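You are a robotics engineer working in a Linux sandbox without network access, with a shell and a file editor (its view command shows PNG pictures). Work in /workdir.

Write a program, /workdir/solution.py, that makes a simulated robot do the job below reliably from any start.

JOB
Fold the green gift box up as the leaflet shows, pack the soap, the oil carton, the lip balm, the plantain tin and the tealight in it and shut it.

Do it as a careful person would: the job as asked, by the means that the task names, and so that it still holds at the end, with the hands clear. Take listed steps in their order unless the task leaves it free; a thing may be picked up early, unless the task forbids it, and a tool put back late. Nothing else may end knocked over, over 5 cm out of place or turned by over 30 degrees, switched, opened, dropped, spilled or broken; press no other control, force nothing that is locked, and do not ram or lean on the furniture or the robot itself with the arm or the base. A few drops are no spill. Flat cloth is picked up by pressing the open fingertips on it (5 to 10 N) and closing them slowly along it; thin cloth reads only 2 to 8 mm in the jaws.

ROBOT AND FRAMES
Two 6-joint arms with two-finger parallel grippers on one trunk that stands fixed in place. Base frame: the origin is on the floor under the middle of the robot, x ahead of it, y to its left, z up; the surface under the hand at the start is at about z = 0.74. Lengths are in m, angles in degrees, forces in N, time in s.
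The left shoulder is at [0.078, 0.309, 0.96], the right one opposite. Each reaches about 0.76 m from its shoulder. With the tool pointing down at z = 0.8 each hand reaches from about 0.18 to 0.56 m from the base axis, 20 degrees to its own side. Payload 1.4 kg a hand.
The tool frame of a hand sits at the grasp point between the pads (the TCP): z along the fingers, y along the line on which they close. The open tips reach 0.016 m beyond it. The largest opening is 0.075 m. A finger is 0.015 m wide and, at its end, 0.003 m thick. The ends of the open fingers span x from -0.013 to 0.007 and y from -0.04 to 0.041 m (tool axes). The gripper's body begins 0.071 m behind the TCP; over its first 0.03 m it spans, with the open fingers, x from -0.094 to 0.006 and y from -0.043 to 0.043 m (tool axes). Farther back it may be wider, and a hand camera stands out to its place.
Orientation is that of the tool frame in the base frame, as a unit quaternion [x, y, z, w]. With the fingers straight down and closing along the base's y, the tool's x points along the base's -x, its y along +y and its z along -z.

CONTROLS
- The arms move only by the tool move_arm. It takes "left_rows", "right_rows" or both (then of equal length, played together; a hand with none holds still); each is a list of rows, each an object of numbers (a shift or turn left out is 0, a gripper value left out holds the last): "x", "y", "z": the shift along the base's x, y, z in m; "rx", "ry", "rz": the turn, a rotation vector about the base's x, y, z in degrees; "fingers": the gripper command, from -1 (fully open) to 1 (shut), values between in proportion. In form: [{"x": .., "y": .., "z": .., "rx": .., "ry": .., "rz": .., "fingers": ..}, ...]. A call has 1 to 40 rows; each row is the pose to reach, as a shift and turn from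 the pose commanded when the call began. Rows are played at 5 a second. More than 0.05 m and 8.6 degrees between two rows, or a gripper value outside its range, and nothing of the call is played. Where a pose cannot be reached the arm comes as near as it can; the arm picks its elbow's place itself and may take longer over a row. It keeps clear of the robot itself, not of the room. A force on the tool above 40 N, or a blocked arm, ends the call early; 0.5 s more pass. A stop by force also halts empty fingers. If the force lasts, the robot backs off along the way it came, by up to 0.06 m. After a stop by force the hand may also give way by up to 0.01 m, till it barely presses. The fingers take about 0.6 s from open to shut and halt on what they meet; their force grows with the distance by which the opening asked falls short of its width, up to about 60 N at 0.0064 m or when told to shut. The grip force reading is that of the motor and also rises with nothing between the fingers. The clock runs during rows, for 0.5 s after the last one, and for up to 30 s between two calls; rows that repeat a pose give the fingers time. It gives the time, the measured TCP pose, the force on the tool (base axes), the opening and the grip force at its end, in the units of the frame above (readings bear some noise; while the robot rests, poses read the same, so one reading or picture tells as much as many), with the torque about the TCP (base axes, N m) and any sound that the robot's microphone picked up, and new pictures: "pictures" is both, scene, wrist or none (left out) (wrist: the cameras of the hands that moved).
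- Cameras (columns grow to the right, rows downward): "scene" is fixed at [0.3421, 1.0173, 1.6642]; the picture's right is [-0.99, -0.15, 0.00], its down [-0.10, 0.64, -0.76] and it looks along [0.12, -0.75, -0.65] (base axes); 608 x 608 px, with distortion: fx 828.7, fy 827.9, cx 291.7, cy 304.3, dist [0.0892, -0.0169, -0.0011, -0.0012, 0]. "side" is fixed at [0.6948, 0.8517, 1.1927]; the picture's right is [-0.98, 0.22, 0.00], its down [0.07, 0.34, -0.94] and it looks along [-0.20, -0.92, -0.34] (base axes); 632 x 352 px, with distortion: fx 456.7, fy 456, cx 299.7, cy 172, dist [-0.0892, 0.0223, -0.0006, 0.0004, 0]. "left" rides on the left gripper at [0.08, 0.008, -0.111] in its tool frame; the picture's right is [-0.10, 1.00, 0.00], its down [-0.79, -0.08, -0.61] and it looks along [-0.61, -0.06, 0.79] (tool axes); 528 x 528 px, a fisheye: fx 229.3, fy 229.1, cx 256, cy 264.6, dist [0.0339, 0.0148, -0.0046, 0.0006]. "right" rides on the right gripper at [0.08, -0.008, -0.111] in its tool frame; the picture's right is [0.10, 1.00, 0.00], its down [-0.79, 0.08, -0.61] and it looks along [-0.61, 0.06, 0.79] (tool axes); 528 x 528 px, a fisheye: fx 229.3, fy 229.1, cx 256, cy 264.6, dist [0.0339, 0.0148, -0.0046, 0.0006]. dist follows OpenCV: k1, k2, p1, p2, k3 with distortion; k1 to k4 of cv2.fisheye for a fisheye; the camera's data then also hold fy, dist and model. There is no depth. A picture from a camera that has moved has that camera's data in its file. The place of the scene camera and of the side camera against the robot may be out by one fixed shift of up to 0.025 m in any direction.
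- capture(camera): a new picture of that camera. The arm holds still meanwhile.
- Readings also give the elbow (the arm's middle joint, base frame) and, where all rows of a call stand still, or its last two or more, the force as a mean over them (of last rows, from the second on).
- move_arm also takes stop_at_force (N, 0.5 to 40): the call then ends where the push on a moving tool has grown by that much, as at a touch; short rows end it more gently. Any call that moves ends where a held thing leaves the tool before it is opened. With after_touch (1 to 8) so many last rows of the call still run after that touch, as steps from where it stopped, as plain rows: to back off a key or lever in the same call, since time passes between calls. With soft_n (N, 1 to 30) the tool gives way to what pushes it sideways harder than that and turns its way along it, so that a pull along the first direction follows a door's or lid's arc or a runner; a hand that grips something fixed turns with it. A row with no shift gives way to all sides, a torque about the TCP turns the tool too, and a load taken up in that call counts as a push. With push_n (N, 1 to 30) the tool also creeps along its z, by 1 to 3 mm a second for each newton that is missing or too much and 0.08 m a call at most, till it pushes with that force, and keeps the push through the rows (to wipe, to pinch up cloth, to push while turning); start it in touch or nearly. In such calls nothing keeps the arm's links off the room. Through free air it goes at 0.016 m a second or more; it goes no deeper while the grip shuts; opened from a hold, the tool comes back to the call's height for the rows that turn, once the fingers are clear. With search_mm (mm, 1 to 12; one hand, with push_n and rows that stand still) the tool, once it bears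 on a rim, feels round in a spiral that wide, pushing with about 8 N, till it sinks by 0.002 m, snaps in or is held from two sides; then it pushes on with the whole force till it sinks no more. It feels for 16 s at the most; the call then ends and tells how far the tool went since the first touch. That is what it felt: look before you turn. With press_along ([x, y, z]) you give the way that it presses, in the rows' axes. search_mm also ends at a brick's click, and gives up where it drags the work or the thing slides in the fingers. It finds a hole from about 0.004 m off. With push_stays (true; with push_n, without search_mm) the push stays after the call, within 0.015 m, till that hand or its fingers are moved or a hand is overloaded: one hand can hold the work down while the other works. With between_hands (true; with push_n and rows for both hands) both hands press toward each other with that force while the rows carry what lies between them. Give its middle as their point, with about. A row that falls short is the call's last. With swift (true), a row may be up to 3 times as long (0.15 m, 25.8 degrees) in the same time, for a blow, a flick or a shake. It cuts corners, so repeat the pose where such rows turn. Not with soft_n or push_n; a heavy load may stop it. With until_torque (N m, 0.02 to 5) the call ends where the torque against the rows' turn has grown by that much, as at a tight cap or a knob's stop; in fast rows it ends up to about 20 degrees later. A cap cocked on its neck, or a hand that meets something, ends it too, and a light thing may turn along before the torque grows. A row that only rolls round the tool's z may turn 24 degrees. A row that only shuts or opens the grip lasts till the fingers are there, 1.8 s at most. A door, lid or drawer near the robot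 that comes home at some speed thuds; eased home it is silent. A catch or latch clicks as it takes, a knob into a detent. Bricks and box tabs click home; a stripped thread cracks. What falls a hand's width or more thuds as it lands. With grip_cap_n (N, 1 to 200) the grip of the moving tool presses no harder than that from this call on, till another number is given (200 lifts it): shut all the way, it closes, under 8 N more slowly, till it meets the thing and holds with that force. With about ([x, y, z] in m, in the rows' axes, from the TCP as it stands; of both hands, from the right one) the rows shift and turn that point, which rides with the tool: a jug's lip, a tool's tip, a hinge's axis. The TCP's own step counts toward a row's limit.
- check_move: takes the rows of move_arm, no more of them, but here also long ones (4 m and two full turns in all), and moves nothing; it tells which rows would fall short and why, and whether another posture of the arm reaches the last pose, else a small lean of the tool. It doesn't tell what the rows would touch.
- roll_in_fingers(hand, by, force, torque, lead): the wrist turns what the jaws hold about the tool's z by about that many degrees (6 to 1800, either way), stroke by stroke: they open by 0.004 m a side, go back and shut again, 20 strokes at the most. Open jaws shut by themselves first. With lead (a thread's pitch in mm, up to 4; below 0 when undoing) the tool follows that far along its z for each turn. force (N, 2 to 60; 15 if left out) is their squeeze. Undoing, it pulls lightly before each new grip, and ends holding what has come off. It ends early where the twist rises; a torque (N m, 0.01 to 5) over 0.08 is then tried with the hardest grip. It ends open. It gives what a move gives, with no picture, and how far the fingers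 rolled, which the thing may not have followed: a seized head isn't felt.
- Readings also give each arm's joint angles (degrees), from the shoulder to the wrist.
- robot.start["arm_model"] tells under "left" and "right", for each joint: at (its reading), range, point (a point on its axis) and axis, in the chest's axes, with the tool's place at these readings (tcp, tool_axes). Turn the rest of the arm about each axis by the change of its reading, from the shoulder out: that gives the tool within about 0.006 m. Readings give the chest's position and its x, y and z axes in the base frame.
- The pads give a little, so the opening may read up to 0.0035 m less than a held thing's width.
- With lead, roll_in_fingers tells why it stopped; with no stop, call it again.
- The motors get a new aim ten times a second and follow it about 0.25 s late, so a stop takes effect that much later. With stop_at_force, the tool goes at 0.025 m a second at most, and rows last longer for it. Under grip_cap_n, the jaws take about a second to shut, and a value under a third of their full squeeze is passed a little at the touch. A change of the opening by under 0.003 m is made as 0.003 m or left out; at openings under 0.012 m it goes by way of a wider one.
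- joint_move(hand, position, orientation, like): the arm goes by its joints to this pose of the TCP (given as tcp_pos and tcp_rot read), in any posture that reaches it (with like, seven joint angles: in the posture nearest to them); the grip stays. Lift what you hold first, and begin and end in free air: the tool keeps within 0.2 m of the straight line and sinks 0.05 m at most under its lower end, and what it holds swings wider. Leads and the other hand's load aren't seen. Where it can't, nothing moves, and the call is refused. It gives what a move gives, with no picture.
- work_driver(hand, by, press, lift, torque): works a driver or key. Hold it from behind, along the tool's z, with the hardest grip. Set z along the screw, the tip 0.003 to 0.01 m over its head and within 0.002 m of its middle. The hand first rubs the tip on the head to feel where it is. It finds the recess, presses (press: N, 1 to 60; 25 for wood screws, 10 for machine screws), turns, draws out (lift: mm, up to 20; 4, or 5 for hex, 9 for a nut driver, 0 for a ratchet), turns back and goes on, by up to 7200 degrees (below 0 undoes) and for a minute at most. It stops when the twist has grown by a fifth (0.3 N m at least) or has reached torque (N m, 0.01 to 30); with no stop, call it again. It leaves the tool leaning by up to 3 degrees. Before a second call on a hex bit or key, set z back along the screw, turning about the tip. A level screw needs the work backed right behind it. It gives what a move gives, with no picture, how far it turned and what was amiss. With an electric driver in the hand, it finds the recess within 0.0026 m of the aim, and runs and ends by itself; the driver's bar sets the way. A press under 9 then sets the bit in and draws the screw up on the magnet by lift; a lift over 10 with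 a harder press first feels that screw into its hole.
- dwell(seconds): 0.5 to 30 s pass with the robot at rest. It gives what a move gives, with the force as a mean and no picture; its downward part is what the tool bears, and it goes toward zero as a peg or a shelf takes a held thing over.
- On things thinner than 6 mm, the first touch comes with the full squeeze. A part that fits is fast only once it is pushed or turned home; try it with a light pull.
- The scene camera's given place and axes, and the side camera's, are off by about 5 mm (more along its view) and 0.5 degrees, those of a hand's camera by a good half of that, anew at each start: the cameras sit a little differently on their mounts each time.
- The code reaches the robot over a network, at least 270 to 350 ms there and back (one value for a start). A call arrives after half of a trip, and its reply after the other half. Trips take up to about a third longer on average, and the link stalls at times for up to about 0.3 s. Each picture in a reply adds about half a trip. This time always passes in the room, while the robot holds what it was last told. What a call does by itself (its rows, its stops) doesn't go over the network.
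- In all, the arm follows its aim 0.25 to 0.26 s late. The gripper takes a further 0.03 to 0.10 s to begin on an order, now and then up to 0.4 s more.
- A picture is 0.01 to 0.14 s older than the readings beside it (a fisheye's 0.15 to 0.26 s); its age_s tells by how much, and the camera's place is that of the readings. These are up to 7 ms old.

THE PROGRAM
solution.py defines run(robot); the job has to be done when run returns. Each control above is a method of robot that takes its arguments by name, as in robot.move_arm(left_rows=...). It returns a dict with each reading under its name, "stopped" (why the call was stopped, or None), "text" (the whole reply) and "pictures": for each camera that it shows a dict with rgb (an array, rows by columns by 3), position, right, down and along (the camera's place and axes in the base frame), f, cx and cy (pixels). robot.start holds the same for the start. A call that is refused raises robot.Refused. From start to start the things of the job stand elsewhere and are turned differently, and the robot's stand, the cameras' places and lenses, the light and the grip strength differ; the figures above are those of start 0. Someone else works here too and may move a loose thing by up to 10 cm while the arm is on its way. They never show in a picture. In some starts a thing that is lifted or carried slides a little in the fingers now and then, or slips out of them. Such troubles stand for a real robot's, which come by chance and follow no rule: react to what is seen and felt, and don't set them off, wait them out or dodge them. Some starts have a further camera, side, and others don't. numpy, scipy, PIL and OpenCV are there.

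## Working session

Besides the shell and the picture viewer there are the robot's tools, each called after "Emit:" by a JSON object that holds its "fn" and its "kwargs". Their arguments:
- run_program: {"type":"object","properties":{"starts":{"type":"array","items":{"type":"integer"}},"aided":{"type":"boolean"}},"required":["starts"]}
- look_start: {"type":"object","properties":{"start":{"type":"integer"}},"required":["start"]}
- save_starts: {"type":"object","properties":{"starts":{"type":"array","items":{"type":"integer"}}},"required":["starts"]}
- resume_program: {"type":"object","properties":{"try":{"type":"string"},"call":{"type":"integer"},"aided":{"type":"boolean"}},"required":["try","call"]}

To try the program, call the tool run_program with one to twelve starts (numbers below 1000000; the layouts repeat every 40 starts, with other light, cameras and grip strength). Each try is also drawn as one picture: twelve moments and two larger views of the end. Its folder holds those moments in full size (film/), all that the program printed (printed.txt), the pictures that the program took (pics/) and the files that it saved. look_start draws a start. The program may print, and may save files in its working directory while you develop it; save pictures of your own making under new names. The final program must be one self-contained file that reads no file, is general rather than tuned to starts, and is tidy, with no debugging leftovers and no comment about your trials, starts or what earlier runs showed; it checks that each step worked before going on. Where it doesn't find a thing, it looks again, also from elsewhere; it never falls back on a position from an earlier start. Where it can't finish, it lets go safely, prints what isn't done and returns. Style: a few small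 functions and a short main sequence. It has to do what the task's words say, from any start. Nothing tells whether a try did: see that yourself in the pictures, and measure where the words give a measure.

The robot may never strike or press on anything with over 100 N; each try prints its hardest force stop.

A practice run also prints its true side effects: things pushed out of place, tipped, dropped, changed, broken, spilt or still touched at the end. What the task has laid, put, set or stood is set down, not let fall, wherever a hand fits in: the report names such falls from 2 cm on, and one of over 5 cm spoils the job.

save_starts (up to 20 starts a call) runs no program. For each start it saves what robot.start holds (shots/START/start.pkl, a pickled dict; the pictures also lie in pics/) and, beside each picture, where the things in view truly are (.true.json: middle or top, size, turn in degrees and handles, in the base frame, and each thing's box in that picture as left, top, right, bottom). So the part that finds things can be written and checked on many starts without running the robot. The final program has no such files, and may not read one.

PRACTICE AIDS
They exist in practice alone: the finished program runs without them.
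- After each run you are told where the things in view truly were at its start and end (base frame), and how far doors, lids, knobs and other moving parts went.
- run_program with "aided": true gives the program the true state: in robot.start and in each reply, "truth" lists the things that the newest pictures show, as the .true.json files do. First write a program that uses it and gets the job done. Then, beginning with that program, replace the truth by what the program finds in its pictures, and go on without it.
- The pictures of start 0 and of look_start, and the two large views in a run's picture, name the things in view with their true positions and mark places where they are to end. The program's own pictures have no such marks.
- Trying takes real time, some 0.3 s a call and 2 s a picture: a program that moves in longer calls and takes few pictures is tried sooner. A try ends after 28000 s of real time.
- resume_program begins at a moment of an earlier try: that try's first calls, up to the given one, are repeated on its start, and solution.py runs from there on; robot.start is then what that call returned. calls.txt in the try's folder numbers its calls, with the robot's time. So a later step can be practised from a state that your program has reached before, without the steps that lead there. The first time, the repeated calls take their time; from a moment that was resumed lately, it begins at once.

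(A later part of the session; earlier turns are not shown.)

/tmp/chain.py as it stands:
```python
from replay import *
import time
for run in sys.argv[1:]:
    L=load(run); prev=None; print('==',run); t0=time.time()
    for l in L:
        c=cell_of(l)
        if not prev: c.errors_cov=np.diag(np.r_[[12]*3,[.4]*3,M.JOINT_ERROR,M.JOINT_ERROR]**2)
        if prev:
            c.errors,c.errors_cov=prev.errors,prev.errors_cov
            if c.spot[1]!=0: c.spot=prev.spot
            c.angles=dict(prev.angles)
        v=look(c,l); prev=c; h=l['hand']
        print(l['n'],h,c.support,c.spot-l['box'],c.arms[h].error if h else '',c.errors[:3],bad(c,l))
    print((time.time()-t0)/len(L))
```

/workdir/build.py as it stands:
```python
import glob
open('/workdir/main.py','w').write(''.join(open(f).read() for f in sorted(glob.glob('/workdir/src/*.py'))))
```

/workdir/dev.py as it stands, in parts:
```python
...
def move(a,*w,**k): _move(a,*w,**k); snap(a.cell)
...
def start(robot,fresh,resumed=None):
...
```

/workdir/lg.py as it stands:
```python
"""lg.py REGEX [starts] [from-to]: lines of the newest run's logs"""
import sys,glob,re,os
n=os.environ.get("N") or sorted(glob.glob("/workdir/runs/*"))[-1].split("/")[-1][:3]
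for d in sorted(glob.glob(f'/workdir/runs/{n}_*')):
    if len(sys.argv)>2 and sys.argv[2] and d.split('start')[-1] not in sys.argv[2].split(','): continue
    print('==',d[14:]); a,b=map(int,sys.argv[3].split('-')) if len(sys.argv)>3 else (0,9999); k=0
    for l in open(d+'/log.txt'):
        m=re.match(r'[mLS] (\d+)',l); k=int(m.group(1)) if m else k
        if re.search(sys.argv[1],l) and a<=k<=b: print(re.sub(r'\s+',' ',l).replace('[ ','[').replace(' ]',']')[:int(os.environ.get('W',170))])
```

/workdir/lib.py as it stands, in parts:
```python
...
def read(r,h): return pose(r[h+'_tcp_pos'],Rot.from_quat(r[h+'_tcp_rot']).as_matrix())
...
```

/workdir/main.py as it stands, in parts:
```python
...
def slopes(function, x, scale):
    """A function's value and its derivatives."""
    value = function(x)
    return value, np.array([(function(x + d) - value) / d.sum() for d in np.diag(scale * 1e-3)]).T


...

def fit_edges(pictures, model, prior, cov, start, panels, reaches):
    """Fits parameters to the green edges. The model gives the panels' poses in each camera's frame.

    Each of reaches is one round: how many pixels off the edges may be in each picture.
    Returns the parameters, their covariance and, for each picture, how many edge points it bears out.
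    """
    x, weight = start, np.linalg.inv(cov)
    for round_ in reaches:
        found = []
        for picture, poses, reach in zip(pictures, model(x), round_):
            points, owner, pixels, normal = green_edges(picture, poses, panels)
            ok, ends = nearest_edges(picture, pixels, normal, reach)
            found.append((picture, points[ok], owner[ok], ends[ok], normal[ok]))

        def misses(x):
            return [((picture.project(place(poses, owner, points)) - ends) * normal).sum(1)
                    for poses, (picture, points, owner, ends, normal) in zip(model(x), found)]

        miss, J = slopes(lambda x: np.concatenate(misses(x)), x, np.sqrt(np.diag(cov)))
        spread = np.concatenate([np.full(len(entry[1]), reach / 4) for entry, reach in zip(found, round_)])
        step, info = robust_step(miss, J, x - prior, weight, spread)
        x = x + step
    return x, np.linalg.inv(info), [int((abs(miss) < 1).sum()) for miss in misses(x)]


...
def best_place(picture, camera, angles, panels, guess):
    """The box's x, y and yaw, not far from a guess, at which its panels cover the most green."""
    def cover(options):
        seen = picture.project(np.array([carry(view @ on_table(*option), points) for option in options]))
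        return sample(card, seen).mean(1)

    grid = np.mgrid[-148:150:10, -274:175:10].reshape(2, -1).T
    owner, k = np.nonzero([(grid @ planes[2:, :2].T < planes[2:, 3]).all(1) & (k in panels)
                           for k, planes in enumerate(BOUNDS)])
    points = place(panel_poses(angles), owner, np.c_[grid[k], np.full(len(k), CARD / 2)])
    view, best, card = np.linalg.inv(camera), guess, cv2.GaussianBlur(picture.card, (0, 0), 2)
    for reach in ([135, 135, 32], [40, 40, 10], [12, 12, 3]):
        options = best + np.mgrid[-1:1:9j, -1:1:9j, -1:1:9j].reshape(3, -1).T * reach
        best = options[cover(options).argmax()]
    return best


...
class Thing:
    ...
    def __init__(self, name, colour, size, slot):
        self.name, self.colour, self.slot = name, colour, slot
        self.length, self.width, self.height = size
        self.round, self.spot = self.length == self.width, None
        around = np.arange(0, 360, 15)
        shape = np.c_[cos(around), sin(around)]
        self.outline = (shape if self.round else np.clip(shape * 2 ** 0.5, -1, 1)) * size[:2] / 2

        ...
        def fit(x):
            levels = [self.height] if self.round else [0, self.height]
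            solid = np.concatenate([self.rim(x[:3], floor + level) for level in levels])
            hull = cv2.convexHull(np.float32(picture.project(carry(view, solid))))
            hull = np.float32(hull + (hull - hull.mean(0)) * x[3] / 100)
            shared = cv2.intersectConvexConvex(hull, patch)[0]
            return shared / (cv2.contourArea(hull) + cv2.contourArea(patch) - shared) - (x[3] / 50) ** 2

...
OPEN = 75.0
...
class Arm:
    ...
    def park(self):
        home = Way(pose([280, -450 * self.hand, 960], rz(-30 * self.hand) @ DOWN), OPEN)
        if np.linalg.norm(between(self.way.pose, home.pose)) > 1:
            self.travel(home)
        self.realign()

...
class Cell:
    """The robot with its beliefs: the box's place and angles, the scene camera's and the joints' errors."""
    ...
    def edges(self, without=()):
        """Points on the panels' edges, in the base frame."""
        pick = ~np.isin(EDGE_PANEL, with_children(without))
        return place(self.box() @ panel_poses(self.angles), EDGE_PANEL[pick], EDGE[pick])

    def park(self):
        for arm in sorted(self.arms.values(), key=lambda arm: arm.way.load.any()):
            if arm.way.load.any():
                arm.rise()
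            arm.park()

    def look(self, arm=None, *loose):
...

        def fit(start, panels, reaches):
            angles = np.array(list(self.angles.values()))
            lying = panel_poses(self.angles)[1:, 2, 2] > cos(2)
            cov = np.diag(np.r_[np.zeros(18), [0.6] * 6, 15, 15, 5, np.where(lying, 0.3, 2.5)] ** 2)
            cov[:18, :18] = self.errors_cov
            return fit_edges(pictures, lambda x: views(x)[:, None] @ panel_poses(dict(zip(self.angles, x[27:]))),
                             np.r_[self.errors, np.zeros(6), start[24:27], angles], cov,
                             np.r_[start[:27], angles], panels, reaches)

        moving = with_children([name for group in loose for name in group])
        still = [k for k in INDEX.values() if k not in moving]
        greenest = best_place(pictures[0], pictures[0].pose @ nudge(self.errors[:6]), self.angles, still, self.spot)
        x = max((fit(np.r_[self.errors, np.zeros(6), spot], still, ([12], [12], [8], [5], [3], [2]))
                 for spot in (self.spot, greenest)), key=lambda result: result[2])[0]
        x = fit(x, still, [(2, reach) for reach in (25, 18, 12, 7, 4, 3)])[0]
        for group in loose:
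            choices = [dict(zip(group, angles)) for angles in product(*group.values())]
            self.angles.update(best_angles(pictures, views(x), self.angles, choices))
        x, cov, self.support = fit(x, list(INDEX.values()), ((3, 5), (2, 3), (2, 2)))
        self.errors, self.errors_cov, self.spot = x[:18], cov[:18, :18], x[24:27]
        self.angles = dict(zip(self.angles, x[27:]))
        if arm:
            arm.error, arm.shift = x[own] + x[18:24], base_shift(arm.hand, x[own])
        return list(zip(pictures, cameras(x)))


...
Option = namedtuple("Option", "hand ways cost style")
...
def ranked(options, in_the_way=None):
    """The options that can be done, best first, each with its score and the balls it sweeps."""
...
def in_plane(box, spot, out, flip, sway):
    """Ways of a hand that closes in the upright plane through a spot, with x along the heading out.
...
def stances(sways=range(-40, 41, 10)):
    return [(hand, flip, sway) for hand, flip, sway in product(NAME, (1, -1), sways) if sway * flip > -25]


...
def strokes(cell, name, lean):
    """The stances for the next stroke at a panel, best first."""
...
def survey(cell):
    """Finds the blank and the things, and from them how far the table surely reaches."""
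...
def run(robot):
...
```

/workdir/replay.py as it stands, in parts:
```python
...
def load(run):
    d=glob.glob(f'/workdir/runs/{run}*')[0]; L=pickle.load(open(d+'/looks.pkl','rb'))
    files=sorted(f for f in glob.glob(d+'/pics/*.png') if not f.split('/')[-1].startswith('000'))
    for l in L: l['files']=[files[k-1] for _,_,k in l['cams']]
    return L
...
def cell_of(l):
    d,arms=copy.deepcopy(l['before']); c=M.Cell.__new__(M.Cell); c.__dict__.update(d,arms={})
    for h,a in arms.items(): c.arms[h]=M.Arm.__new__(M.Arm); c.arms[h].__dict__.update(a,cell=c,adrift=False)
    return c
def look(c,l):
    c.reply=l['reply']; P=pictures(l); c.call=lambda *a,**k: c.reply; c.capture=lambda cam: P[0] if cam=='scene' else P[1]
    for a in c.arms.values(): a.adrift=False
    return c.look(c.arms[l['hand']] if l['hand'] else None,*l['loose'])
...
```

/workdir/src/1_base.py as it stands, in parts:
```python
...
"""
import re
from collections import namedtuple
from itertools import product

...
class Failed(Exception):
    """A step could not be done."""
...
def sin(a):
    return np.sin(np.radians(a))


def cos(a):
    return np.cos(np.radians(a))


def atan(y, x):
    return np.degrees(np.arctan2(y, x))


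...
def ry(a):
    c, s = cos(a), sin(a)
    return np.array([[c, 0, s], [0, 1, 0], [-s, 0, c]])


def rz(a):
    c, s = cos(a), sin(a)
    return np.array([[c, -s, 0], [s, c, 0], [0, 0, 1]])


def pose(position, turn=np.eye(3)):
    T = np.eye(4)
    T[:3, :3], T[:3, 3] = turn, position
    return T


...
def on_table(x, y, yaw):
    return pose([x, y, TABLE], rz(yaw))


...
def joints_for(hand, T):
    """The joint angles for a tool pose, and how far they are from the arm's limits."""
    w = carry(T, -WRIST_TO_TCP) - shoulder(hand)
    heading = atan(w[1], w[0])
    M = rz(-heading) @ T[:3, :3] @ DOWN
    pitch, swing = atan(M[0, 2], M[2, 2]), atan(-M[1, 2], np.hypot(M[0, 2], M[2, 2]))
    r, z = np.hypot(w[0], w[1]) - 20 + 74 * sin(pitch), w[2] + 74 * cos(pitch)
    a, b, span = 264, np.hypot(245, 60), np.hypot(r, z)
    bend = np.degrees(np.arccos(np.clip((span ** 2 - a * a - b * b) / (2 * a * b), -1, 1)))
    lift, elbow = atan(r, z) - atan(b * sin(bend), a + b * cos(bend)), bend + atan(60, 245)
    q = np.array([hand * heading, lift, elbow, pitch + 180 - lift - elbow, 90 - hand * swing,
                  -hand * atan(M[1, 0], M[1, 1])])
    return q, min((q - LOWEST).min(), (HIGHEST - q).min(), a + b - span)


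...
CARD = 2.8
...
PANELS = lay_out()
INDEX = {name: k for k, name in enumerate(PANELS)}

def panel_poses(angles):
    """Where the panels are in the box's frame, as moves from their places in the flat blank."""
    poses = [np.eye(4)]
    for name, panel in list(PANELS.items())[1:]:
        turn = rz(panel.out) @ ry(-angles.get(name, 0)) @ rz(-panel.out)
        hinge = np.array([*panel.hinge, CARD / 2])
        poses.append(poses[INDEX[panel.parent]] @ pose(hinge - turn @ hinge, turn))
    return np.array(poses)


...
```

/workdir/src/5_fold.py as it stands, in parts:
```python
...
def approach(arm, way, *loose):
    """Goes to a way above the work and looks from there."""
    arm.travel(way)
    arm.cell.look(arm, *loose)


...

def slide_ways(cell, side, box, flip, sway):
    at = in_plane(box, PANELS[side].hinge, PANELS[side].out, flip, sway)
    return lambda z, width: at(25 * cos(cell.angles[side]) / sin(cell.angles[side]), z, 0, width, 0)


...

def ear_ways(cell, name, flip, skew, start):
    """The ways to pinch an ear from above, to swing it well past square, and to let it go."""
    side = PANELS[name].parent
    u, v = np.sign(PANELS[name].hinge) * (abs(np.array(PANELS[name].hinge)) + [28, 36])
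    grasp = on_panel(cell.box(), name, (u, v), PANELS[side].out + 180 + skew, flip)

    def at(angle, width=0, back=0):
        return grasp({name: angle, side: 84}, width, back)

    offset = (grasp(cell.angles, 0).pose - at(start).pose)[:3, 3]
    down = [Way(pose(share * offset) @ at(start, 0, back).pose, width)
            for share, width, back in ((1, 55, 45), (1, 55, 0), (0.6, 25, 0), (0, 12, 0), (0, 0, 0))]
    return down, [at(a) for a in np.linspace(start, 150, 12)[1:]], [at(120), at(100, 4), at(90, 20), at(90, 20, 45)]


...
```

```bash
cd /workdir; grep wall runs/069*/log.txt; cat > /tmp/prof.py <<'E'
from replay import *
import cProfile,pstats
L=load('069_start34'); 
def go():
    for l in L[8:14]: look(cell_of(l),l)
cProfile.run('go()','/tmp/p'); pstats.Stats('/tmp/p').sort_stats('cumtime').print_stats(22)
E
PYTHONPATH=$PYTHONPATH:/workdir python3 /tmp/prof.py | cut -c1-130 | tail -26; python3 -c "import os;print(os.environ.get('OMP_NUM_THREADS'),os.environ.get('OPENBLAS_NUM_THREADS'))"
```

```text
runs/069_start15/log.txt:wall 142
runs/069_start23/log.txt:wall 253
runs/069_start25/log.txt:wall 573
runs/069_start34/log.txt:wall 341

   ncalls  tottime  percall  cumtime  percall filename:lineno(function)
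        1    0.000    0.000   21.717   21.717 {built-in method builtins.exec}
        1    0.000    0.000   21.717   21.717 <string>:1(<module>)
        1    0.000    0.000   21.717   21.717 /tmp/prof.py:4(go)
        6    0.000    0.000   21.709    3.618 /workdir/replay.py:16(look)
        6    0.001    0.000   21.050    3.508 /workdir/main.py:674(look)
       24    0.002    0.000   14.657    0.611 /workdir/main.py:696(fit)
       24    0.020    0.001   14.625    0.609 /workdir/main.py:370(fit_edges)
      126    0.056    0.000   11.484    0.091 /workdir/main.py:280(slopes)
     5292    0.056    0.000   11.388    0.002 /workdir/main.py:388(<lambda>)
     5316    0.111    0.000   11.387    0.002 /workdir/main.py:384(misses)
     5442    0.151    0.000   10.208    0.002 /workdir/main.py:701(<lambda>)
        6    0.000    0.000    7.454    1.242 {built-in method builtins.max}
       18    0.000    0.000    7.454    0.414 /workdir/main.py:708(<genexpr>)
     5740    1.498    0.000    5.839    0.001 /workdir/main.py:189(panel_poses)
        6    0.043    0.007    5.539    0.923 /workdir/main.py:414(best_place)
       18    0.114    0.006    5.462    0.303 /workdir/main.py:416(cover)
     5446    0.125    0.000    4.516    0.001 /workdir/main.py:693(views)
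     5452    0.128    0.000    3.793    0.001 /workdir/main.py:687(cameras)
     8162    2.103    0.000    3.403    0.000 /workdir/main.py:258(project)
   206572    0.441    0.000    2.984    0.000 /workdir/main.py:50(rz)
     5458    0.055    0.000    2.302    0.000 /workdir/main.py:133(base_shift)
      180    0.133    0.001    2.221    0.012 /workdir/main.py:339(green_edges)


None None
```

```bash
cd /workdir; python3 - <<'E'
p='src/1_base.py'; s=open(p).read()
s=s.replace("import re\nfrom collections import namedtuple\n","import math\nimport re\nfrom collections import namedtuple\nfrom functools import lru_cache\n")
s=s.replace("return np.sin(np.radians(a))","return math.sin(math.radians(a))").replace("return np.cos(np.radians(a))","return math.cos(math.radians(a))").replace("return np.degrees(np.arctan2(y, x))","return math.degrees(math.atan2(y, x))")
s=s.replace('''def panel_poses(angles):
    """Where the panels are in the box's frame, as moves from their places in the flat blank."""
    poses = [np.eye(4)]
    for name, panel in list(PANELS.items())[1:]:
        turn = rz(panel.out) @ ry(-angles.get(name, 0)) @ rz(-panel.out)
        hinge = np.array([*panel.hinge, CARD / 2])
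        poses.append(poses[INDEX[panel.parent]] @ pose(hinge - turn @ hinge, turn))
    return np.array(poses)
''','''@lru_cache(1000)
def bend(name, angle):
    panel = PANELS[name]
    turn, hinge = rz(panel.out) @ ry(-angle) @ rz(-panel.out), np.array([*panel.hinge, CARD / 2])
    return pose(hinge - turn @ hinge, turn)


def panel_poses(angles):
    """Where the panels are in the box's frame, as moves from their places in the flat blank."""
    poses = [np.eye(4)]
    for name, panel in list(PANELS.items())[1:]:
        poses.append(poses[INDEX[panel.parent]] @ bend(name, angles.get(name, 0)))
    return np.array(poses)
''')
s=s.replace("bend = np.degrees(np.arccos(np.clip((span ** 2 - a * a - b * b) / (2 * a * b), -1, 1)))\n    lift, elbow = atan(r, z) - atan(b * sin(bend), a + b * cos(bend)), bend + atan(60, 245)",
"fold = math.degrees(math.acos(max(-1, min((span ** 2 - a * a - b * b) / (2 * a * b), 1))))\n    lift, elbow = atan(r, z) - atan(b * sin(fold), a + b * cos(fold)), fold + atan(60, 245)")
open(p,'w').write(s)
p='src/2_vision.py'; s=open(p).read()
s=s.replace('''    """A function's value and its derivatives."""
    value = function(x)
    return value, np.array([(function(x + d) - value) / d.sum() for d in np.diag(scale * 1e-3)]).T''','''    """A function's value and its derivatives; those with no scale are left out."""
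    value = function(x)
    return value, np.array([(function(x + d) - value) / d.sum() if d.any() else 0 * value
                            for d in np.diag(scale * 1e-3)]).T''')
s=s.replace("def fit_edges(pictures, model, prior, cov, start, panels, reaches):","def fit_edges(pictures, model, prior, cov, start, free, panels, reaches):")
s=s.replace("x, np.sqrt(np.diag(cov)))","x, np.isin(range(len(x)), free))")
s=s.replace('"""Fits parameters to the green edges.','"""Fits the free parameters to the green edges.')
s=s.replace("np.mgrid[-148:150:10, -274:175:10]","np.mgrid[-144:150:16, -270:175:16]")
s=s.replace("for reach in ([135, 135, 32], [40, 40, 10], [12, 12, 3]):\n        options = best + np.mgrid[-1:1:9j, -1:1:9j, -1:1:9j]","for reach in ([135, 135, 32], [50, 50, 12], [20, 20, 5], [8, 8, 2]):\n        options = best + np.mgrid[-1:1:7j, -1:1:7j, -1:1:7j]")
s=s.replace("""        around = np.arange(0, 360, 15)
        shape = np.c_[cos(around), sin(around)]
""","""        shape = np.array([(cos(a), sin(a)) for a in range(0, 360, 15)])
""")
open(p,'w').write(s)
p='src/3_arms.py'; s=open(p).read()
s=s.replace("def fit(start, panels, reaches):","def fit(start, free, panels, reaches):").replace("np.r_[start[:27], angles], panels, reaches)","np.r_[start[:27], angles], free, panels, reaches)")
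s=s.replace("spot], still, ([12], [12], [8], [5], [3], [2]))","spot], np.r_[:6, 24:27], still, np.c_[[12, 12, 8, 5, 3, 2]])")
s=s.replace("x = fit(x, still, [(2, reach) for reach in (25, 18, 12, 7, 4, 3)])[0]","x = fit(x, np.r_[:6, own, 18:27], still, [(2, reach) for reach in (25, 18, 12, 7, 4, 3)])[0]")
s=s.replace("fit(x, list(INDEX.values()), (","fit(x, np.r_[:6, own, 18:len(x)], list(INDEX.values()), (")
open(p,'w').write(s)
E
python3 build.py;PYTHONPATH=$PYTHONPATH:/workdir python3 /tmp/chain.py 069_start34 | awk 'NR%3==1'; grep -n "sin(\|cos(\|atan(" main.py | grep -n "linspace\|arange\|np.array(\[.*for" | head
```

```text
== 069_start34
8 -1 [252, 119] [-9.   2.5 -0.6] [-0.4  0.1 -0.4  0.2 -0.5 -0.7] [-8.2 -4.8 11.9] 
27 1 [251, 261] [-3.3 -2.3 -0.1] [-0.  -0.1  0.9 -0.3  1.1  0.3] [-4.6 -9.8 16.9] 
52 1 [160, 177] [-2.4 -1.2 -0.1] [ 0.1 -0.1  1.5 -0.1  1.8  0.6] [ -6.3 -10.4  16.7] 
75 1 [164, 172] [-1.1 -1.1  0.5] [ 0.2 -0.2  1.4  0.   1.8  0.7] [ -6.9 -10.4  16.5] 
99 -1 [207, 183] [-0.7 -1.1  0.3] [-0.4  0.5  0.2 -0.5  0.3 -0.1] [ -6.4 -10.2  16. ] 
120 -1 [135, 157] [ 0.5 -1.6  0.5] [-0.1  0.2  0.2 -0.1  0.5  0.3] [ -6.8 -10.2  16.2] 
148 -1 [109, 142] [ 0.1 -0.8  0.5] [-0.1  0.3 -0.2 -0.   0.4  0.3] [ -7.2 -10.   16.7] far back ear:-0/-7
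19:463:        shape = np.array([(cos(a), sin(a)) for a in range(0, 360, 15)])
29:949:        path += [(a, width) for width in np.linspace(path[-1][1], (inset * sin(most) + CARD / 2) / sin(most - a), 7)[1:]]
```

```bash
cd /workdir; python3 - <<'E'
p='src/5_fold.py'; s=open(p).read()
old=s[s.index('def slide_ways'):s.index('def ear_ways')]
new='''def slide_way(spot, style, height, press=0):
    return in_plane(on_table(*spot), *style)(0, CARD + height, 0, OPEN, 0, (0, press / 2), (0, press / 2))


def slide(cell, goal):
    """Sets the open fingers on the box's floor and slides it to a goal."""
    for _ in range(3):
        if (abs(cell.spot - goal) < [8, 12, 3]).all():
            return
        options = [Option(hand, [slide_way(spot, style, z) for z in (0, 70) for spot in (cell.spot, goal)],
                          0.3 * abs(sway) + 0.05 * abs(u), style)
                   for (hand, flip, sway), (u, out) in product(stances((-15, 0, 15)), ((0, 0), (0, 90), (45, 0), (45, 90)))
                   for style in [((u, 0), out, flip, sway)]
                   if min(cell.spot[0], goal[0]) + u - OPEN / 2 * cos(out) > cell.table_edge + 15]
        found = ranked(options)
        if not found:
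            raise Failed("the box is out of reach")
        arm, style = cell.arms[found[0][1].hand], found[0][1].style
        cell.arms[-arm.hand].park()
        approach(arm, slide_way(cell.spot, style, 70))
        arm.move(*[slide_way(cell.spot, style, z, press) for z, press in ((20, 0), (8, 0), (0, 0), (0, PRESS))], step=12)
        arm.move(slide_way(goal, style, 0, PRESS), step=6, turn=2, wait=1)
        arm.move(*[slide_way(goal, style, z) for z in (0, 5, 12, 70)], step=15)
        cell.spot = np.array(goal, float)
        cell.look(arm)


PRESS = 8


'''
s=s.replace(old,new); open(p,'w').write(s)
E
python3 build.py; cat > solution.py <<'E'
import sys; sys.path.insert(0,'/workdir')
import dev, main as M, numpy as np
def fresh(robot):
    cell=M.Cell(robot); M.survey(cell); s=cell.spot.copy()
    for M.PRESS,d in ((8,[-40,0,10]),(4,[0,20,-10]),(14,[-40,0,10])):
        M.slide(cell,s+d)
def run(robot): dev.start(robot,fresh)
E
```

```text
(no output)
```

Emit:
{"fn": "run_program", "kwargs": {"starts": [15,25], "aided": true}}

```text
start 15: the program ran to its end; ended at 171 s after 106 calls; force stops 0; side effects: none; picture: runs/070_start15/film.png
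truly, at the start (base frame, m): green gift box middle [0.524, 0.043, 0.741], turned 167.0 degrees; soap middle [0.502, 0.336, 0.75], turned 148.0 degrees; green gift box inside top [0.524, 0.041, 0.743], turned 167.0 degrees; oil carton middle [0.504, -0.427, 0.751], turned -79.0 degrees; lip balm middle [0.555, -0.339, 0.751], turned 77.0 degrees; plantain tin middle [0.45, 0.24, 0.749], turned 6.0 degrees; tealight middle [0.606, 0.264, 0.748], turned 114.0 degrees; lavender oil bottle middle [0.28, 0.71, 0.94], turned -140.0 degrees; lid middle [0.28, 0.71, 0.974], turned -140.0 degrees; eucalyptus oil bottle middle [0.28, 0.78, 0.94], turned 180.0 degrees; green gift box right lid wing middle [0.372, -0.107, 0.741], turned to 0.0 degrees (shut 90.0, open 0.0); green gift box right back ear middle [0.381, -0.017, 0.741], turned to 0.0 degrees (shut 90.0, open 0.0); green gift box lid middle [0.485, -0.13, 0.741], turned to -0.0 degrees (shut 90.0, open 0.0); green gift box lid flap middle [0.467, -0.209, 0.741], turned to 0.0 degrees (shut 90.0, open 0.0); green gift box back wall middle [0.504, -0.046, 0.741], turned to -0.0 degrees (shut 90.0, open 0.0); green gift box right side middle [0.401, 0.071, 0.741], turned to 0.0 degrees (shut 90.0, open 0.0)
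truly, at the end (base frame, m): green gift box middle [0.502, 0.044, 0.742], turned 167.0 degrees; soap middle [0.502, 0.336, 0.75], turned 148.0 degrees; green gift box inside top [0.502, 0.043, 0.743], turned 167.0 degrees; oil carton middle [0.504, -0.427, 0.751], turned -79.0 degrees; lip balm middle [0.555, -0.339, 0.751], turned 77.0 degrees; plantain tin middle [0.443, 0.251, 0.749], turned 4.0 degrees; tealight middle [0.606, 0.264, 0.748], turned 114.0 degrees; green gift box front wall middle [0.522, 0.133, 0.742], turned to 0.0 degrees (shut 90.0, open 0.0); green gift box back wall middle [0.482, -0.045, 0.742], turned to 0.0 degrees (shut 90.0, open 0.0); green gift box right side middle [0.379, 0.072, 0.742], turned to 0.1 degrees (shut 90.0, open 0.0); green gift box wall top middle [0.528, 0.16, 0.742], turned to 0.0 degrees (shut 90.0, open 0.0); green gift box right front ear middle [0.4, 0.162, 0.742], turned to 0.0 degrees (shut 90.0, open 0.0); green gift box right back ear middle [0.359, -0.017, 0.742], turned to 0.1 degrees (shut 90.0, open 0.0); green gift box inner wall middle [0.534, 0.187, 0.742], turned to 0.0 degrees (shut 90.0, open 0.0); green gift box left side middle [0.625, 0.016, 0.742], turned to 0.1 degrees (shut 90.0, open 0.0); green gift box left front ear middle [0.645, 0.107, 0.742], turned to 0.0 degrees (shut 90.0, open 0.0)
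truly, parts that move: green gift box right lid wing turns from 90 (shut) to 0 (open) degrees: 0 at the start, 0 to 0 on the way, 0 at the end; green gift box right back ear turns from 90 (shut) to 0 (open) degrees: 0 at the start, 0 to 0.1 on the way, 0.1 at the end; green gift box lid turns from 90 (shut) to 0 (open) degrees: -0 at the start, -0 to -0 on the way, -0 at the end; green gift box lid flap turns from 90 (shut) to 0 (open) degrees: 0 at the start, 0 to 0 on the way, 0 at the end; green gift box back wall turns from 90 (shut) to 0 (open) degrees: -0 at the start, -0 to 0.1 on the way, 0 at the end; green gift box right side turns from 90 (shut) to 0 (open) degrees: 0 at the start, 0 to 0.1 on the way, 0.1 at the end; green gift box right front ear turns from 90 (shut) to 0 (open) degrees: -0 at the start, -0 to -0 on the way, 0 at the end; green gift box inner wall turns from 90 (shut) to 0 (open) degrees: -0 at the start, -0 to -0 on the way, 0 at the end

start 25: the program ran to its end; ended at 173 s after 106 calls; force stops 0; side effects: none; picture: runs/070_start25/film.png
truly, at the start (base frame, m): green gift box middle [0.42, 0.094, 0.741], turned 155.0 degrees; soap middle [0.384, 0.466, 0.75], turned 81.0 degrees; green gift box inside top [0.419, 0.092, 0.743], turned 155.0 degrees; oil carton middle [0.389, -0.366, 0.751], turned 86.0 degrees; lip balm middle [0.452, -0.229, 0.751], turned 84.0 degrees; plantain tin middle [0.377, 0.353, 0.749], turned -5.0 degrees; tealight middle [0.504, 0.345, 0.748], turned -77.0 degrees; green gift box right lid wing middle [0.24, -0.022, 0.741], turned to 0.0 degrees (shut 90.0, open 0.0); green gift box right front ear middle [0.344, 0.23, 0.741], turned to -0.0 degrees (shut 90.0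, open 0.0); green gift box lid middle [0.346, -0.067, 0.741], turned to -0.0 degrees (shut 90.0, open 0.0); green gift box right back ear middle [0.267, 0.064, 0.741], turned to 0.0 degrees (shut 90.0, open 0.0); green gift box lid flap middle [0.312, -0.142, 0.741], turned to 0.0 degrees (shut 90.0, open 0.0); green gift box back wall middle [0.382, 0.011, 0.741], turned to -0.0 degrees (shut 90.0, open 0.0); green gift box right side middle [0.305, 0.146, 0.741], turned to 0.0 degrees (shut 90.0, open 0.0); green gift box inner wall middle [0.481, 0.227, 0.741], turned to -0.0 degrees (shut 90.0, open 0.0); green gift box wall top middle [0.469, 0.202, 0.741], turned to -0.0 degrees (shut 90.0, open 0.0)
truly, at the end (base frame, m): green gift box middle [0.395, 0.095, 0.741], turned 159.0 degrees; soap middle [0.384, 0.466, 0.75], turned 81.0 degrees; green gift box inside top [0.394, 0.093, 0.743], turned 159.0 degrees; oil carton middle [0.389, -0.366, 0.751], turned 86.0 degrees; lip balm middle [0.452, -0.229, 0.751], turned 84.0 degrees; plantain tin middle [0.377, 0.353, 0.749], turned -5.0 degrees; tealight middle [0.504, 0.345, 0.748], turned -77.0 degrees; green gift box back wall middle [0.362, 0.01, 0.742], turned to 0.0 degrees (shut 90.0, open 0.0); green gift box front wall middle [0.428, 0.18, 0.742], turned to 0.0 degrees (shut 90.0, open 0.0); green gift box right side middle [0.277, 0.14, 0.742], turned to 0.1 degrees (shut 90.0, open 0.0); green gift box wall top middle [0.438, 0.206, 0.742], turned to 0.0 degrees (shut 90.0, open 0.0); green gift box right back ear middle [0.245, 0.056, 0.742], turned to 0.1 degrees (shut 90.0, open 0.0); green gift box left side middle [0.512, 0.049, 0.742], turned to 0.1 degrees (shut 90.0, open 0.0); green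 gift box right front ear middle [0.311, 0.226, 0.742], turned to 0.0 degrees (shut 90.0, open 0.0); green gift box inner wall middle [0.448, 0.231, 0.742], turned to 0.0 degrees (shut 90.0, open 0.0); green gift box left back ear middle [0.479, -0.036, 0.742], turned to 0.1 degrees (shut 90.0, open 0.0)
truly, parts that move: green gift box right lid wing turns from 90 (shut) to 0 (open) degrees: 0 at the start, 0 to 0 on the way, 0 at the end; green gift box right front ear turns from 90 (shut) to 0 (open) degrees: -0 at the start, -0 to -0 on the way, 0 at the end; green gift box lid turns from 90 (shut) to 0 (open) degrees: -0 at the start, -0 to -0 on the way, -0 at the end; green gift box right back ear turns from 90 (shut) to 0 (open) degrees: 0 at the start, 0 to 0.1 on the way, 0.1 at the end; green gift box lid flap turns from 90 (shut) to 0 (open) degrees: 0 at the start, 0 to 0 on the way, 0 at the end; green gift box back wall turns from 90 (shut) to 0 (open) degrees: -0 at the start, -0 to 0.1 on the way, 0 at the end; green gift box right side turns from 90 (shut) to 0 (open) degrees: 0 at the start, 0 to 0.1 on the way, 0.1 at the end; green gift box inner wall turns from 90 (shut) to 0 (open) degrees: -0 at the start, -0 to -0 on the way, 0 at the end
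```

```bash
cd /workdir; python3 lg.py '^m.*slide|^S|^X' 15,25 | cut -c1-120 | grep -v travel | head -64
```

```text
== 070_start15
S 13 t22 survey box(524 43 -13) 
m 18 t32 move<slide l (-4 1 1) e(3 -2 2) w75 g0 
m 19 t35 move<slide l (-21 -5 4) e(-20 0 -1) w75 g0 box(517 42 -12) 
m 20 t37 move<slide l (-38 -9 69) e(-2 0 4) w75 g0 box(512 41 -12) 
m 28 t48 move<slide l (-3 1 1) e(3 -2 2) w75 g0 
m 29 t50 move<slide l (-12 -3 3) e(-17 2 -1) w75 g0 box(510 41 -12) 
m 30 t53 move<slide l (-28 -3 71) e(-1 -0 2) w75 g0 box(506 41 -12) 
m 38 t64 move<slide l (-3 2 1) e(2 -3 2) w75 g0 
m 39 t66 move<slide l (-10 -1 3) e(-14 1 -0) w75 g0 box(505 41 -11) 
m 40 t68 move<slide l (-22 -2 71) e(-2 0 2) w75 g0 box(503 41 -11) 
S 44 t72 slide [482. 38.4 -2.5] box(503 41 -11) 
m 49 t80 move<slide l (-3 1 2) e(2 -2 1) w75 g0 
m 50 t82 move<slide l (2 19 2) e(12 5 1) w75 g0 box(514 51 -13) 
m 51 t85 move<slide l (16 24 70) e(-1 2 3) w75 g0 
m 59 t95 move<slide l (-4 -1 1) e(4 -0 2) w75 g0 
m 60 t97 move<slide l (-8 4 1) e(14 7 1) w75 g0 
m 61 t99 move<slide l (6 13 69) e(-1 1 4) w75 g0 box(516 52 -13) 
m 69 t110 move<slide l (-5 -2 2) e(5 1 1) w75 g0 
m 70 t112 move<slide l (-9 1 3) e(14 8 -0) w75 g0 
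m 71 t114 move<slide l (2 13 71) e(1 -0 1) w75 g0 box(518 54 -13) 
S 75 t118 slide [522. 58.4 -22.5] box(518 54 -13) 
m 80 t126 move<slide l (-6 -2 -1) e(7 1 4) w75 g0 
m 81 t129 move<slide l (-17 -5 2) e(-19 -10 1) w75 g0 
m 82 t132 move<slide l (-33 -18 72) e(-0 -1 1) w75 g0 box(510 48 -13) 
m 90 t142 move<slide l (-3 1 -1) e(3 -1 4) w75 g0 
m 91 t145 move<slide l (-13 -3 2) e(-16 -4 1) w75 g0 
m 92 t147 move<slide l (-23 -11 71) e(-4 1 2) w75 g0 box(506 46 -13) 
m 100 t162 move<slide l (-3 3 -1) e(2 -4 4) w75 g0 
m 101 t164 move<slide l (-5 6 4) e(-21 -9 -1) w75 g0 
m 102 t167 move<slide l (-22 -6 70) e(-2 -1 3) w75 g0 box(502 44 -13) 
S 106 t171 slide [482. 38.4 -2.5] box(502 44 -13) 
== 070_start25
S 13 t23 survey box(420 94 -25) 
m 18 t34 move<slide l (-4 -3 0) e(5 1 3) w75 g0 
m 19 t36 move<slide l (-25 -8 3) e(-16 -3 0) w75 g0 box(402 93 -23) 
m 20 t39 move<slide l (-34 -19 73) e(-3 3 -0) w75 g0 box(398 93 -23) 
m 28 t50 move<slide l (-4 2 -1) e(3 -4 3) w75 g0 
m 29 t52 move<slide l (-10 3 2) e(-14 -5 1) w75 g0 box(395 92 -22) 
m 30 t55 move<slide l (-17 -8 74) e(-3 2 -1) w75 g0 box(392 91 -22) 
m 38 t66 move<slide l (-3 2 0) e(2 -4 3) w75 g0 
m 39 t68 move<slide l (-6 5 2) e(-12 -3 1) w75 g0 
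m 40 t71 move<slide l (-15 -4 74) e(-0 2 -2) w75 g0 box(390 90 -22) 
S 44 t75 slide [373.6 94.6 -14.3] box(390 90 -22) 
m 49 t83 move<slide l (-3 1 0) e(3 -2 2) w75 g0 
m 50 t85 move<slide l (8 24 1) e(9 5 2) w75 g0 box(403 96 -22) 
m 51 t87 move<slide l (17 28 73) e(-1 4 0) w75 g0 
m 59 t98 move<slide l (-4 -3 0) e(5 1 3) w75 g0 
m 60 t101 move<slide l (-1 14 0) e(8 5 3) w75 g0 box(407 99 -22) 
m 61 t103 move<slide l (7 19 73) e(-1 2 -0) w75 g0 
m 69 t114 move<slide l (-4 -4 0) e(5 2 2) w75 g0 
m 70 t117 move<slide l (-2 10 0) e(7 5 3) w75 g0 
m 71 t119 move<slide l (4 16 75) e(-0 2 -2) w75 g0 box(409 101 -22) 
S 75 t123 slide [413.6 114.6 -34.3] box(409 101 -22) 
m 80 t131 move<slide l (-4 -1 -0) e(4 -1 3) w75 g0 
m 81 t134 move<slide l (-9 3 3) e(-26 -13 -1) w74 g0 
m 82 t136 move<slide l (-25 -19 71) e(-3 1 2) w75 g0 box(403 99 -22) 
m 90 t147 move<slide l (-5 2 -0) e(4 -3 3) w75 g0 
m 91 t149 move<slide l (-8 4 2) e(-21 -11 0) w75 g0 
m 92 t152 move<slide l (-22 -15 71) e(-1 2 1) w75 g0 box(398 96 -21) 
m 100 t163 move<slide l (-4 2 -0) e(3 -3 3) w75 g0 
m 101 t165 move<slide l (-8 5 2) e(-17 -8 1) w75 g0 
m 102 t168 move<slide l (-16 -11 73) e(-3 4 -1) w75 g0 box(395 95 -21) 
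S 106 t172 slide [373.6 94.6 -14.3] box(395 95 -21) 
```

```bash
cd /workdir; cat /tmp/lay.py | head -20; cat > /tmp/t2.py <<'E'
import sys; sys.path.insert(0,'/workdir')
import main as M, numpy as np
np.set_printoptions(precision=1,suppress=True,linewidth=220)
def mk(spot,angles={},edge=0):
    c=M.Cell.__new__(M.Cell); c.spot=np.array(spot,float); c.angles={**dict.fromkeys(list(M.PANELS)[1:],0.),**angles}; c.things=[]; c.table_edge=edge; return c
def top(c,name,lean=45):
    f=M.strokes(c,name,lean); return '%3.0f%s%+03d'%(f[0][0],'lr'[f[0][1].hand>0],f[0][1].style[3]) if f else '   -   '
E
cat > /tmp/t3.py <<'E'
exec(open('/tmp/t2.py').read())
import json
rows=[]
for n in range(40):
    t=[t for t in json.load(open(f'shots/{n}/pics/000_scene.true.json')) if t['name']=='green gift box'] if 1 else 0
    rows.append((t[0]['centre'][0]*1e3,t[0]['centre'][1]*1e3,t[0]['yaw']%360-180,n))
for x,y,a,n in sorted(rows):
    print('%2d (%3.0f %4.0f %3.0f)'%(n,x,y,a),'near',top(mk((x,y,a)),'near side'),top(mk((x,y,a),{'near side':30}),'near side'),top(mk((x,y,a),{'near side':30}),'near side',33),'far',top(mk((x,y,a)),'far side'),top(mk((x,y,a),{'far side':30}),'far side'))
E
python3 /tmp/t3.py 2>&1 | tail -42
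```

```text
import sys; sys.path.insert(0,'/workdir')
import json
from kin import *
L=[]
for s in range(40):
    T={}
    for c in ('scene','left','right','side'):
        try:
            for t in json.load(open(f'/workdir/shots/{s}/pics/000_{c}.true.json'))['things']: T[t['name']]=t
        except FileNotFoundError: pass
    L.append(T)
def gp(w): return np.array([[x,g*(w*500+t),z] for g in (1,-1) for x,t,z in ((6,26,-55),(-88,26,-55))]+[[x,y,-71] for x in (-94,6) for y in (-43,43)]+[[95,0,-100]])/1e3
def score(h,B,mid,head,cs,beta,Lp,lean=34):
    m=99; out=Rz(head)@[1,0,0]
    for phi,w,r in ((-3,Lp+.01,0),(lean,Lp,0),(0,0,Lp-.018),(40,0,Lp-.018)):
        R=Rz(head)@Ry(-phi)@Rx(beta)@Rz(90*cs)@D; n=Rz(head)@Ry(-phi)
        T=B@pose(np.array([*mid,0.003])+n@[w/2,0,r]-R@[0,0,0.016],R)
        P=gp(w)@T[:3,:3].T+T[:3,3]
        m=min(m,ik(h,T)[1],(P[:,2].min()-0.745)*1e3,((P[:,0]-0.17)*1e3)[P[:,2]>0.82].min(initial=99))
    return m
Traceback (most recent call last):
  File "/tmp/t3.py", line 5, in <module>
    t=[t for t in json.load(open(f'shots/{n}/pics/000_scene.true.json')) if t['name']=='green gift box'] if 1 else 0
                                                                            ~^^^^^^^^
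TypeError: string indices must be integers, not 'str'
```

```bash
cd /workdir; cat >> /tmp/t2.py <<'E'
import json
LAY=[]
for s in range(40):
    T={}
    for c in ('scene','left','right','side'):
        try:
            for t in json.load(open(f'/workdir/shots/{s}/pics/000_{c}.true.json'))['things']: T[t['name']]=t
        except FileNotFoundError: pass
    LAY.append(T)
SPOT=[(T['green gift box']['centre'][0]*1e3,T['green gift box']['centre'][1]*1e3,T['green gift box']['yaw']%360-180) for T in LAY]
E
cat > /tmp/t3.py <<'E'
exec(open('/tmp/t2.py').read())
for x,y,a,n in sorted((*s,n) for n,s in enumerate(SPOT)):
    print('%2d (%3.0f %4.0f %3.0f)'%(n,x,y,a),'near',top(mk((x,y,a)),'near side'),top(mk((x,y,a),{'near side':30}),'near side'),top(mk((x,y,a),{'near side':30}),'near side',33),'far',top(mk((x,y,a)),'far side'),top(mk((x,y,a),{'far side':30}),'far side'))
E
python3 /tmp/t3.py 2>&1 | tail -42
```

```text
23 (318   46  22) near  -2r-20  18l+00  18l+00 far  28l+00  28l+00
29 (331   74  -2) near    -      1l+00   1r+00 far  27l+00  28l+00
20 (339  -24  16) near  -1r-20  23l+10  24l+00 far  25l-10  27l+00
39 (367   33   3) near   0l+00  21l+20  27l+00 far  21l-20  27l+00
10 (368   68  24) near  28l+00  27l+00  28l+00 far  27l+00  28l+00
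17 (380   -8   3) near   4l+10  19l+20  26l+10 far  14l-30  23l-10
30 (381   21  -6) near   7r-10  21r-20  26l+10 far  14r+30  23l-10
36 (394 -103 -20) near  27r+00  26r-10  28r+00 far  26r+10  28r+00
24 (398 -106 -24) near  28r+00  26r-10  28r+00 far  26r+10  28r+00
34 (405   19 -13) near  23r-10  21r-20  26r-10 far  14r+30  22r+10
 6 (405   42  -9) near  19r-20  18r-20  24r-10 far  12r+30  25l+00
12 (411  -19   5) near  21l+20  14l+30  24l+20 far   6l-40  18l-20
28 (413  -29  -6) near  21r-20  14r-30  26r-10 far  12r+30  23r+10
 5 (418  -17 -13) near  23r-10  21r-20  26r-10 far  14r+30  23r+10
25 (420   94 -25) near  23r-10  19r-20  24r-20 far  13r+30  18r+20
21 (422   98  15) near  26l+10  21l+20  26l+00 far  19l-20  26l-10
31 (424  103  -7) near  18r-20  12r-30  25l+10 far    -     28l+00
11 (426   80  -9) near  19r-20  14r-30  24l+10 far   4r+40  18l+00
 2 (429   -2   6) near  21l+20  14l+30  24l+20 far   5l-40  18l-20
33 (431   47   1) near  14l+30   8l+30  24l+20 far  -9l-40  18l-20
27 (434  -10  -4) near  17r-20  14r-30  24r-20 far  -4r+40  14r+30
16 (435    9  -7) near  20r-20  14r-30  24r-20 far   4r+40  14r+30
13 (447  -54  17) near  21l+20  17l+20  24l+20 far   5l-40  13l-30
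19 (448    8  -6) near  14r-30  12r-30  24r-20 far    -     12r+30
37 (451  -33 -12) near  21r-20  14r-30  24r-20 far   6r+40  18r+20
 4 (455    0 -14) near  21r-20  14r-30  24r-20 far   5r+40  14r+30
18 (461   69   7) near  14l+30   6l+40  24l+20 far    -     14l-30
26 (463   74  -1) near   9r-30   3r-40  22l+30 far    -      5l-40
22 (469  -50   0) near   8r-30  -3r-40  22r-30 far    -      1r+40
32 (470  -80  20) near  18l+20  13l+30  22l+30 far   4l-40  12l-30
 0 (472  -79 -18) near  21r-20  14r-30  24r-20 far   6r+40  19r+20
35 (476   52  -1) near   6l+40    -     21l+30 far    -       -   
 3 (477    1  -8) near  14r-30   6r-40  22r-30 far    -      5r+40
38 (477   66   6) near  14l+30   6l+40  22l+30 far    -      6l-40
 7 (479   14  10) near  14l+30   6l+40  22l+30 far    -      6l-40
14 (489  -61  -3) near   6r-40    -     22r-30 far    -       -   
 1 (490  -77  -7) near  14r-30   6r-40  22r-30 far    -      5r+40
 8 (491    3 -11) near  14r-30   6r-40  22r-30 far    -      4r+40
 9 (495   99  -1) near   4r-40    -     13l+40 far    -       -   
15 (524   43 -13) near  12r-30   1r-40  13r-40 far    -       -   
```

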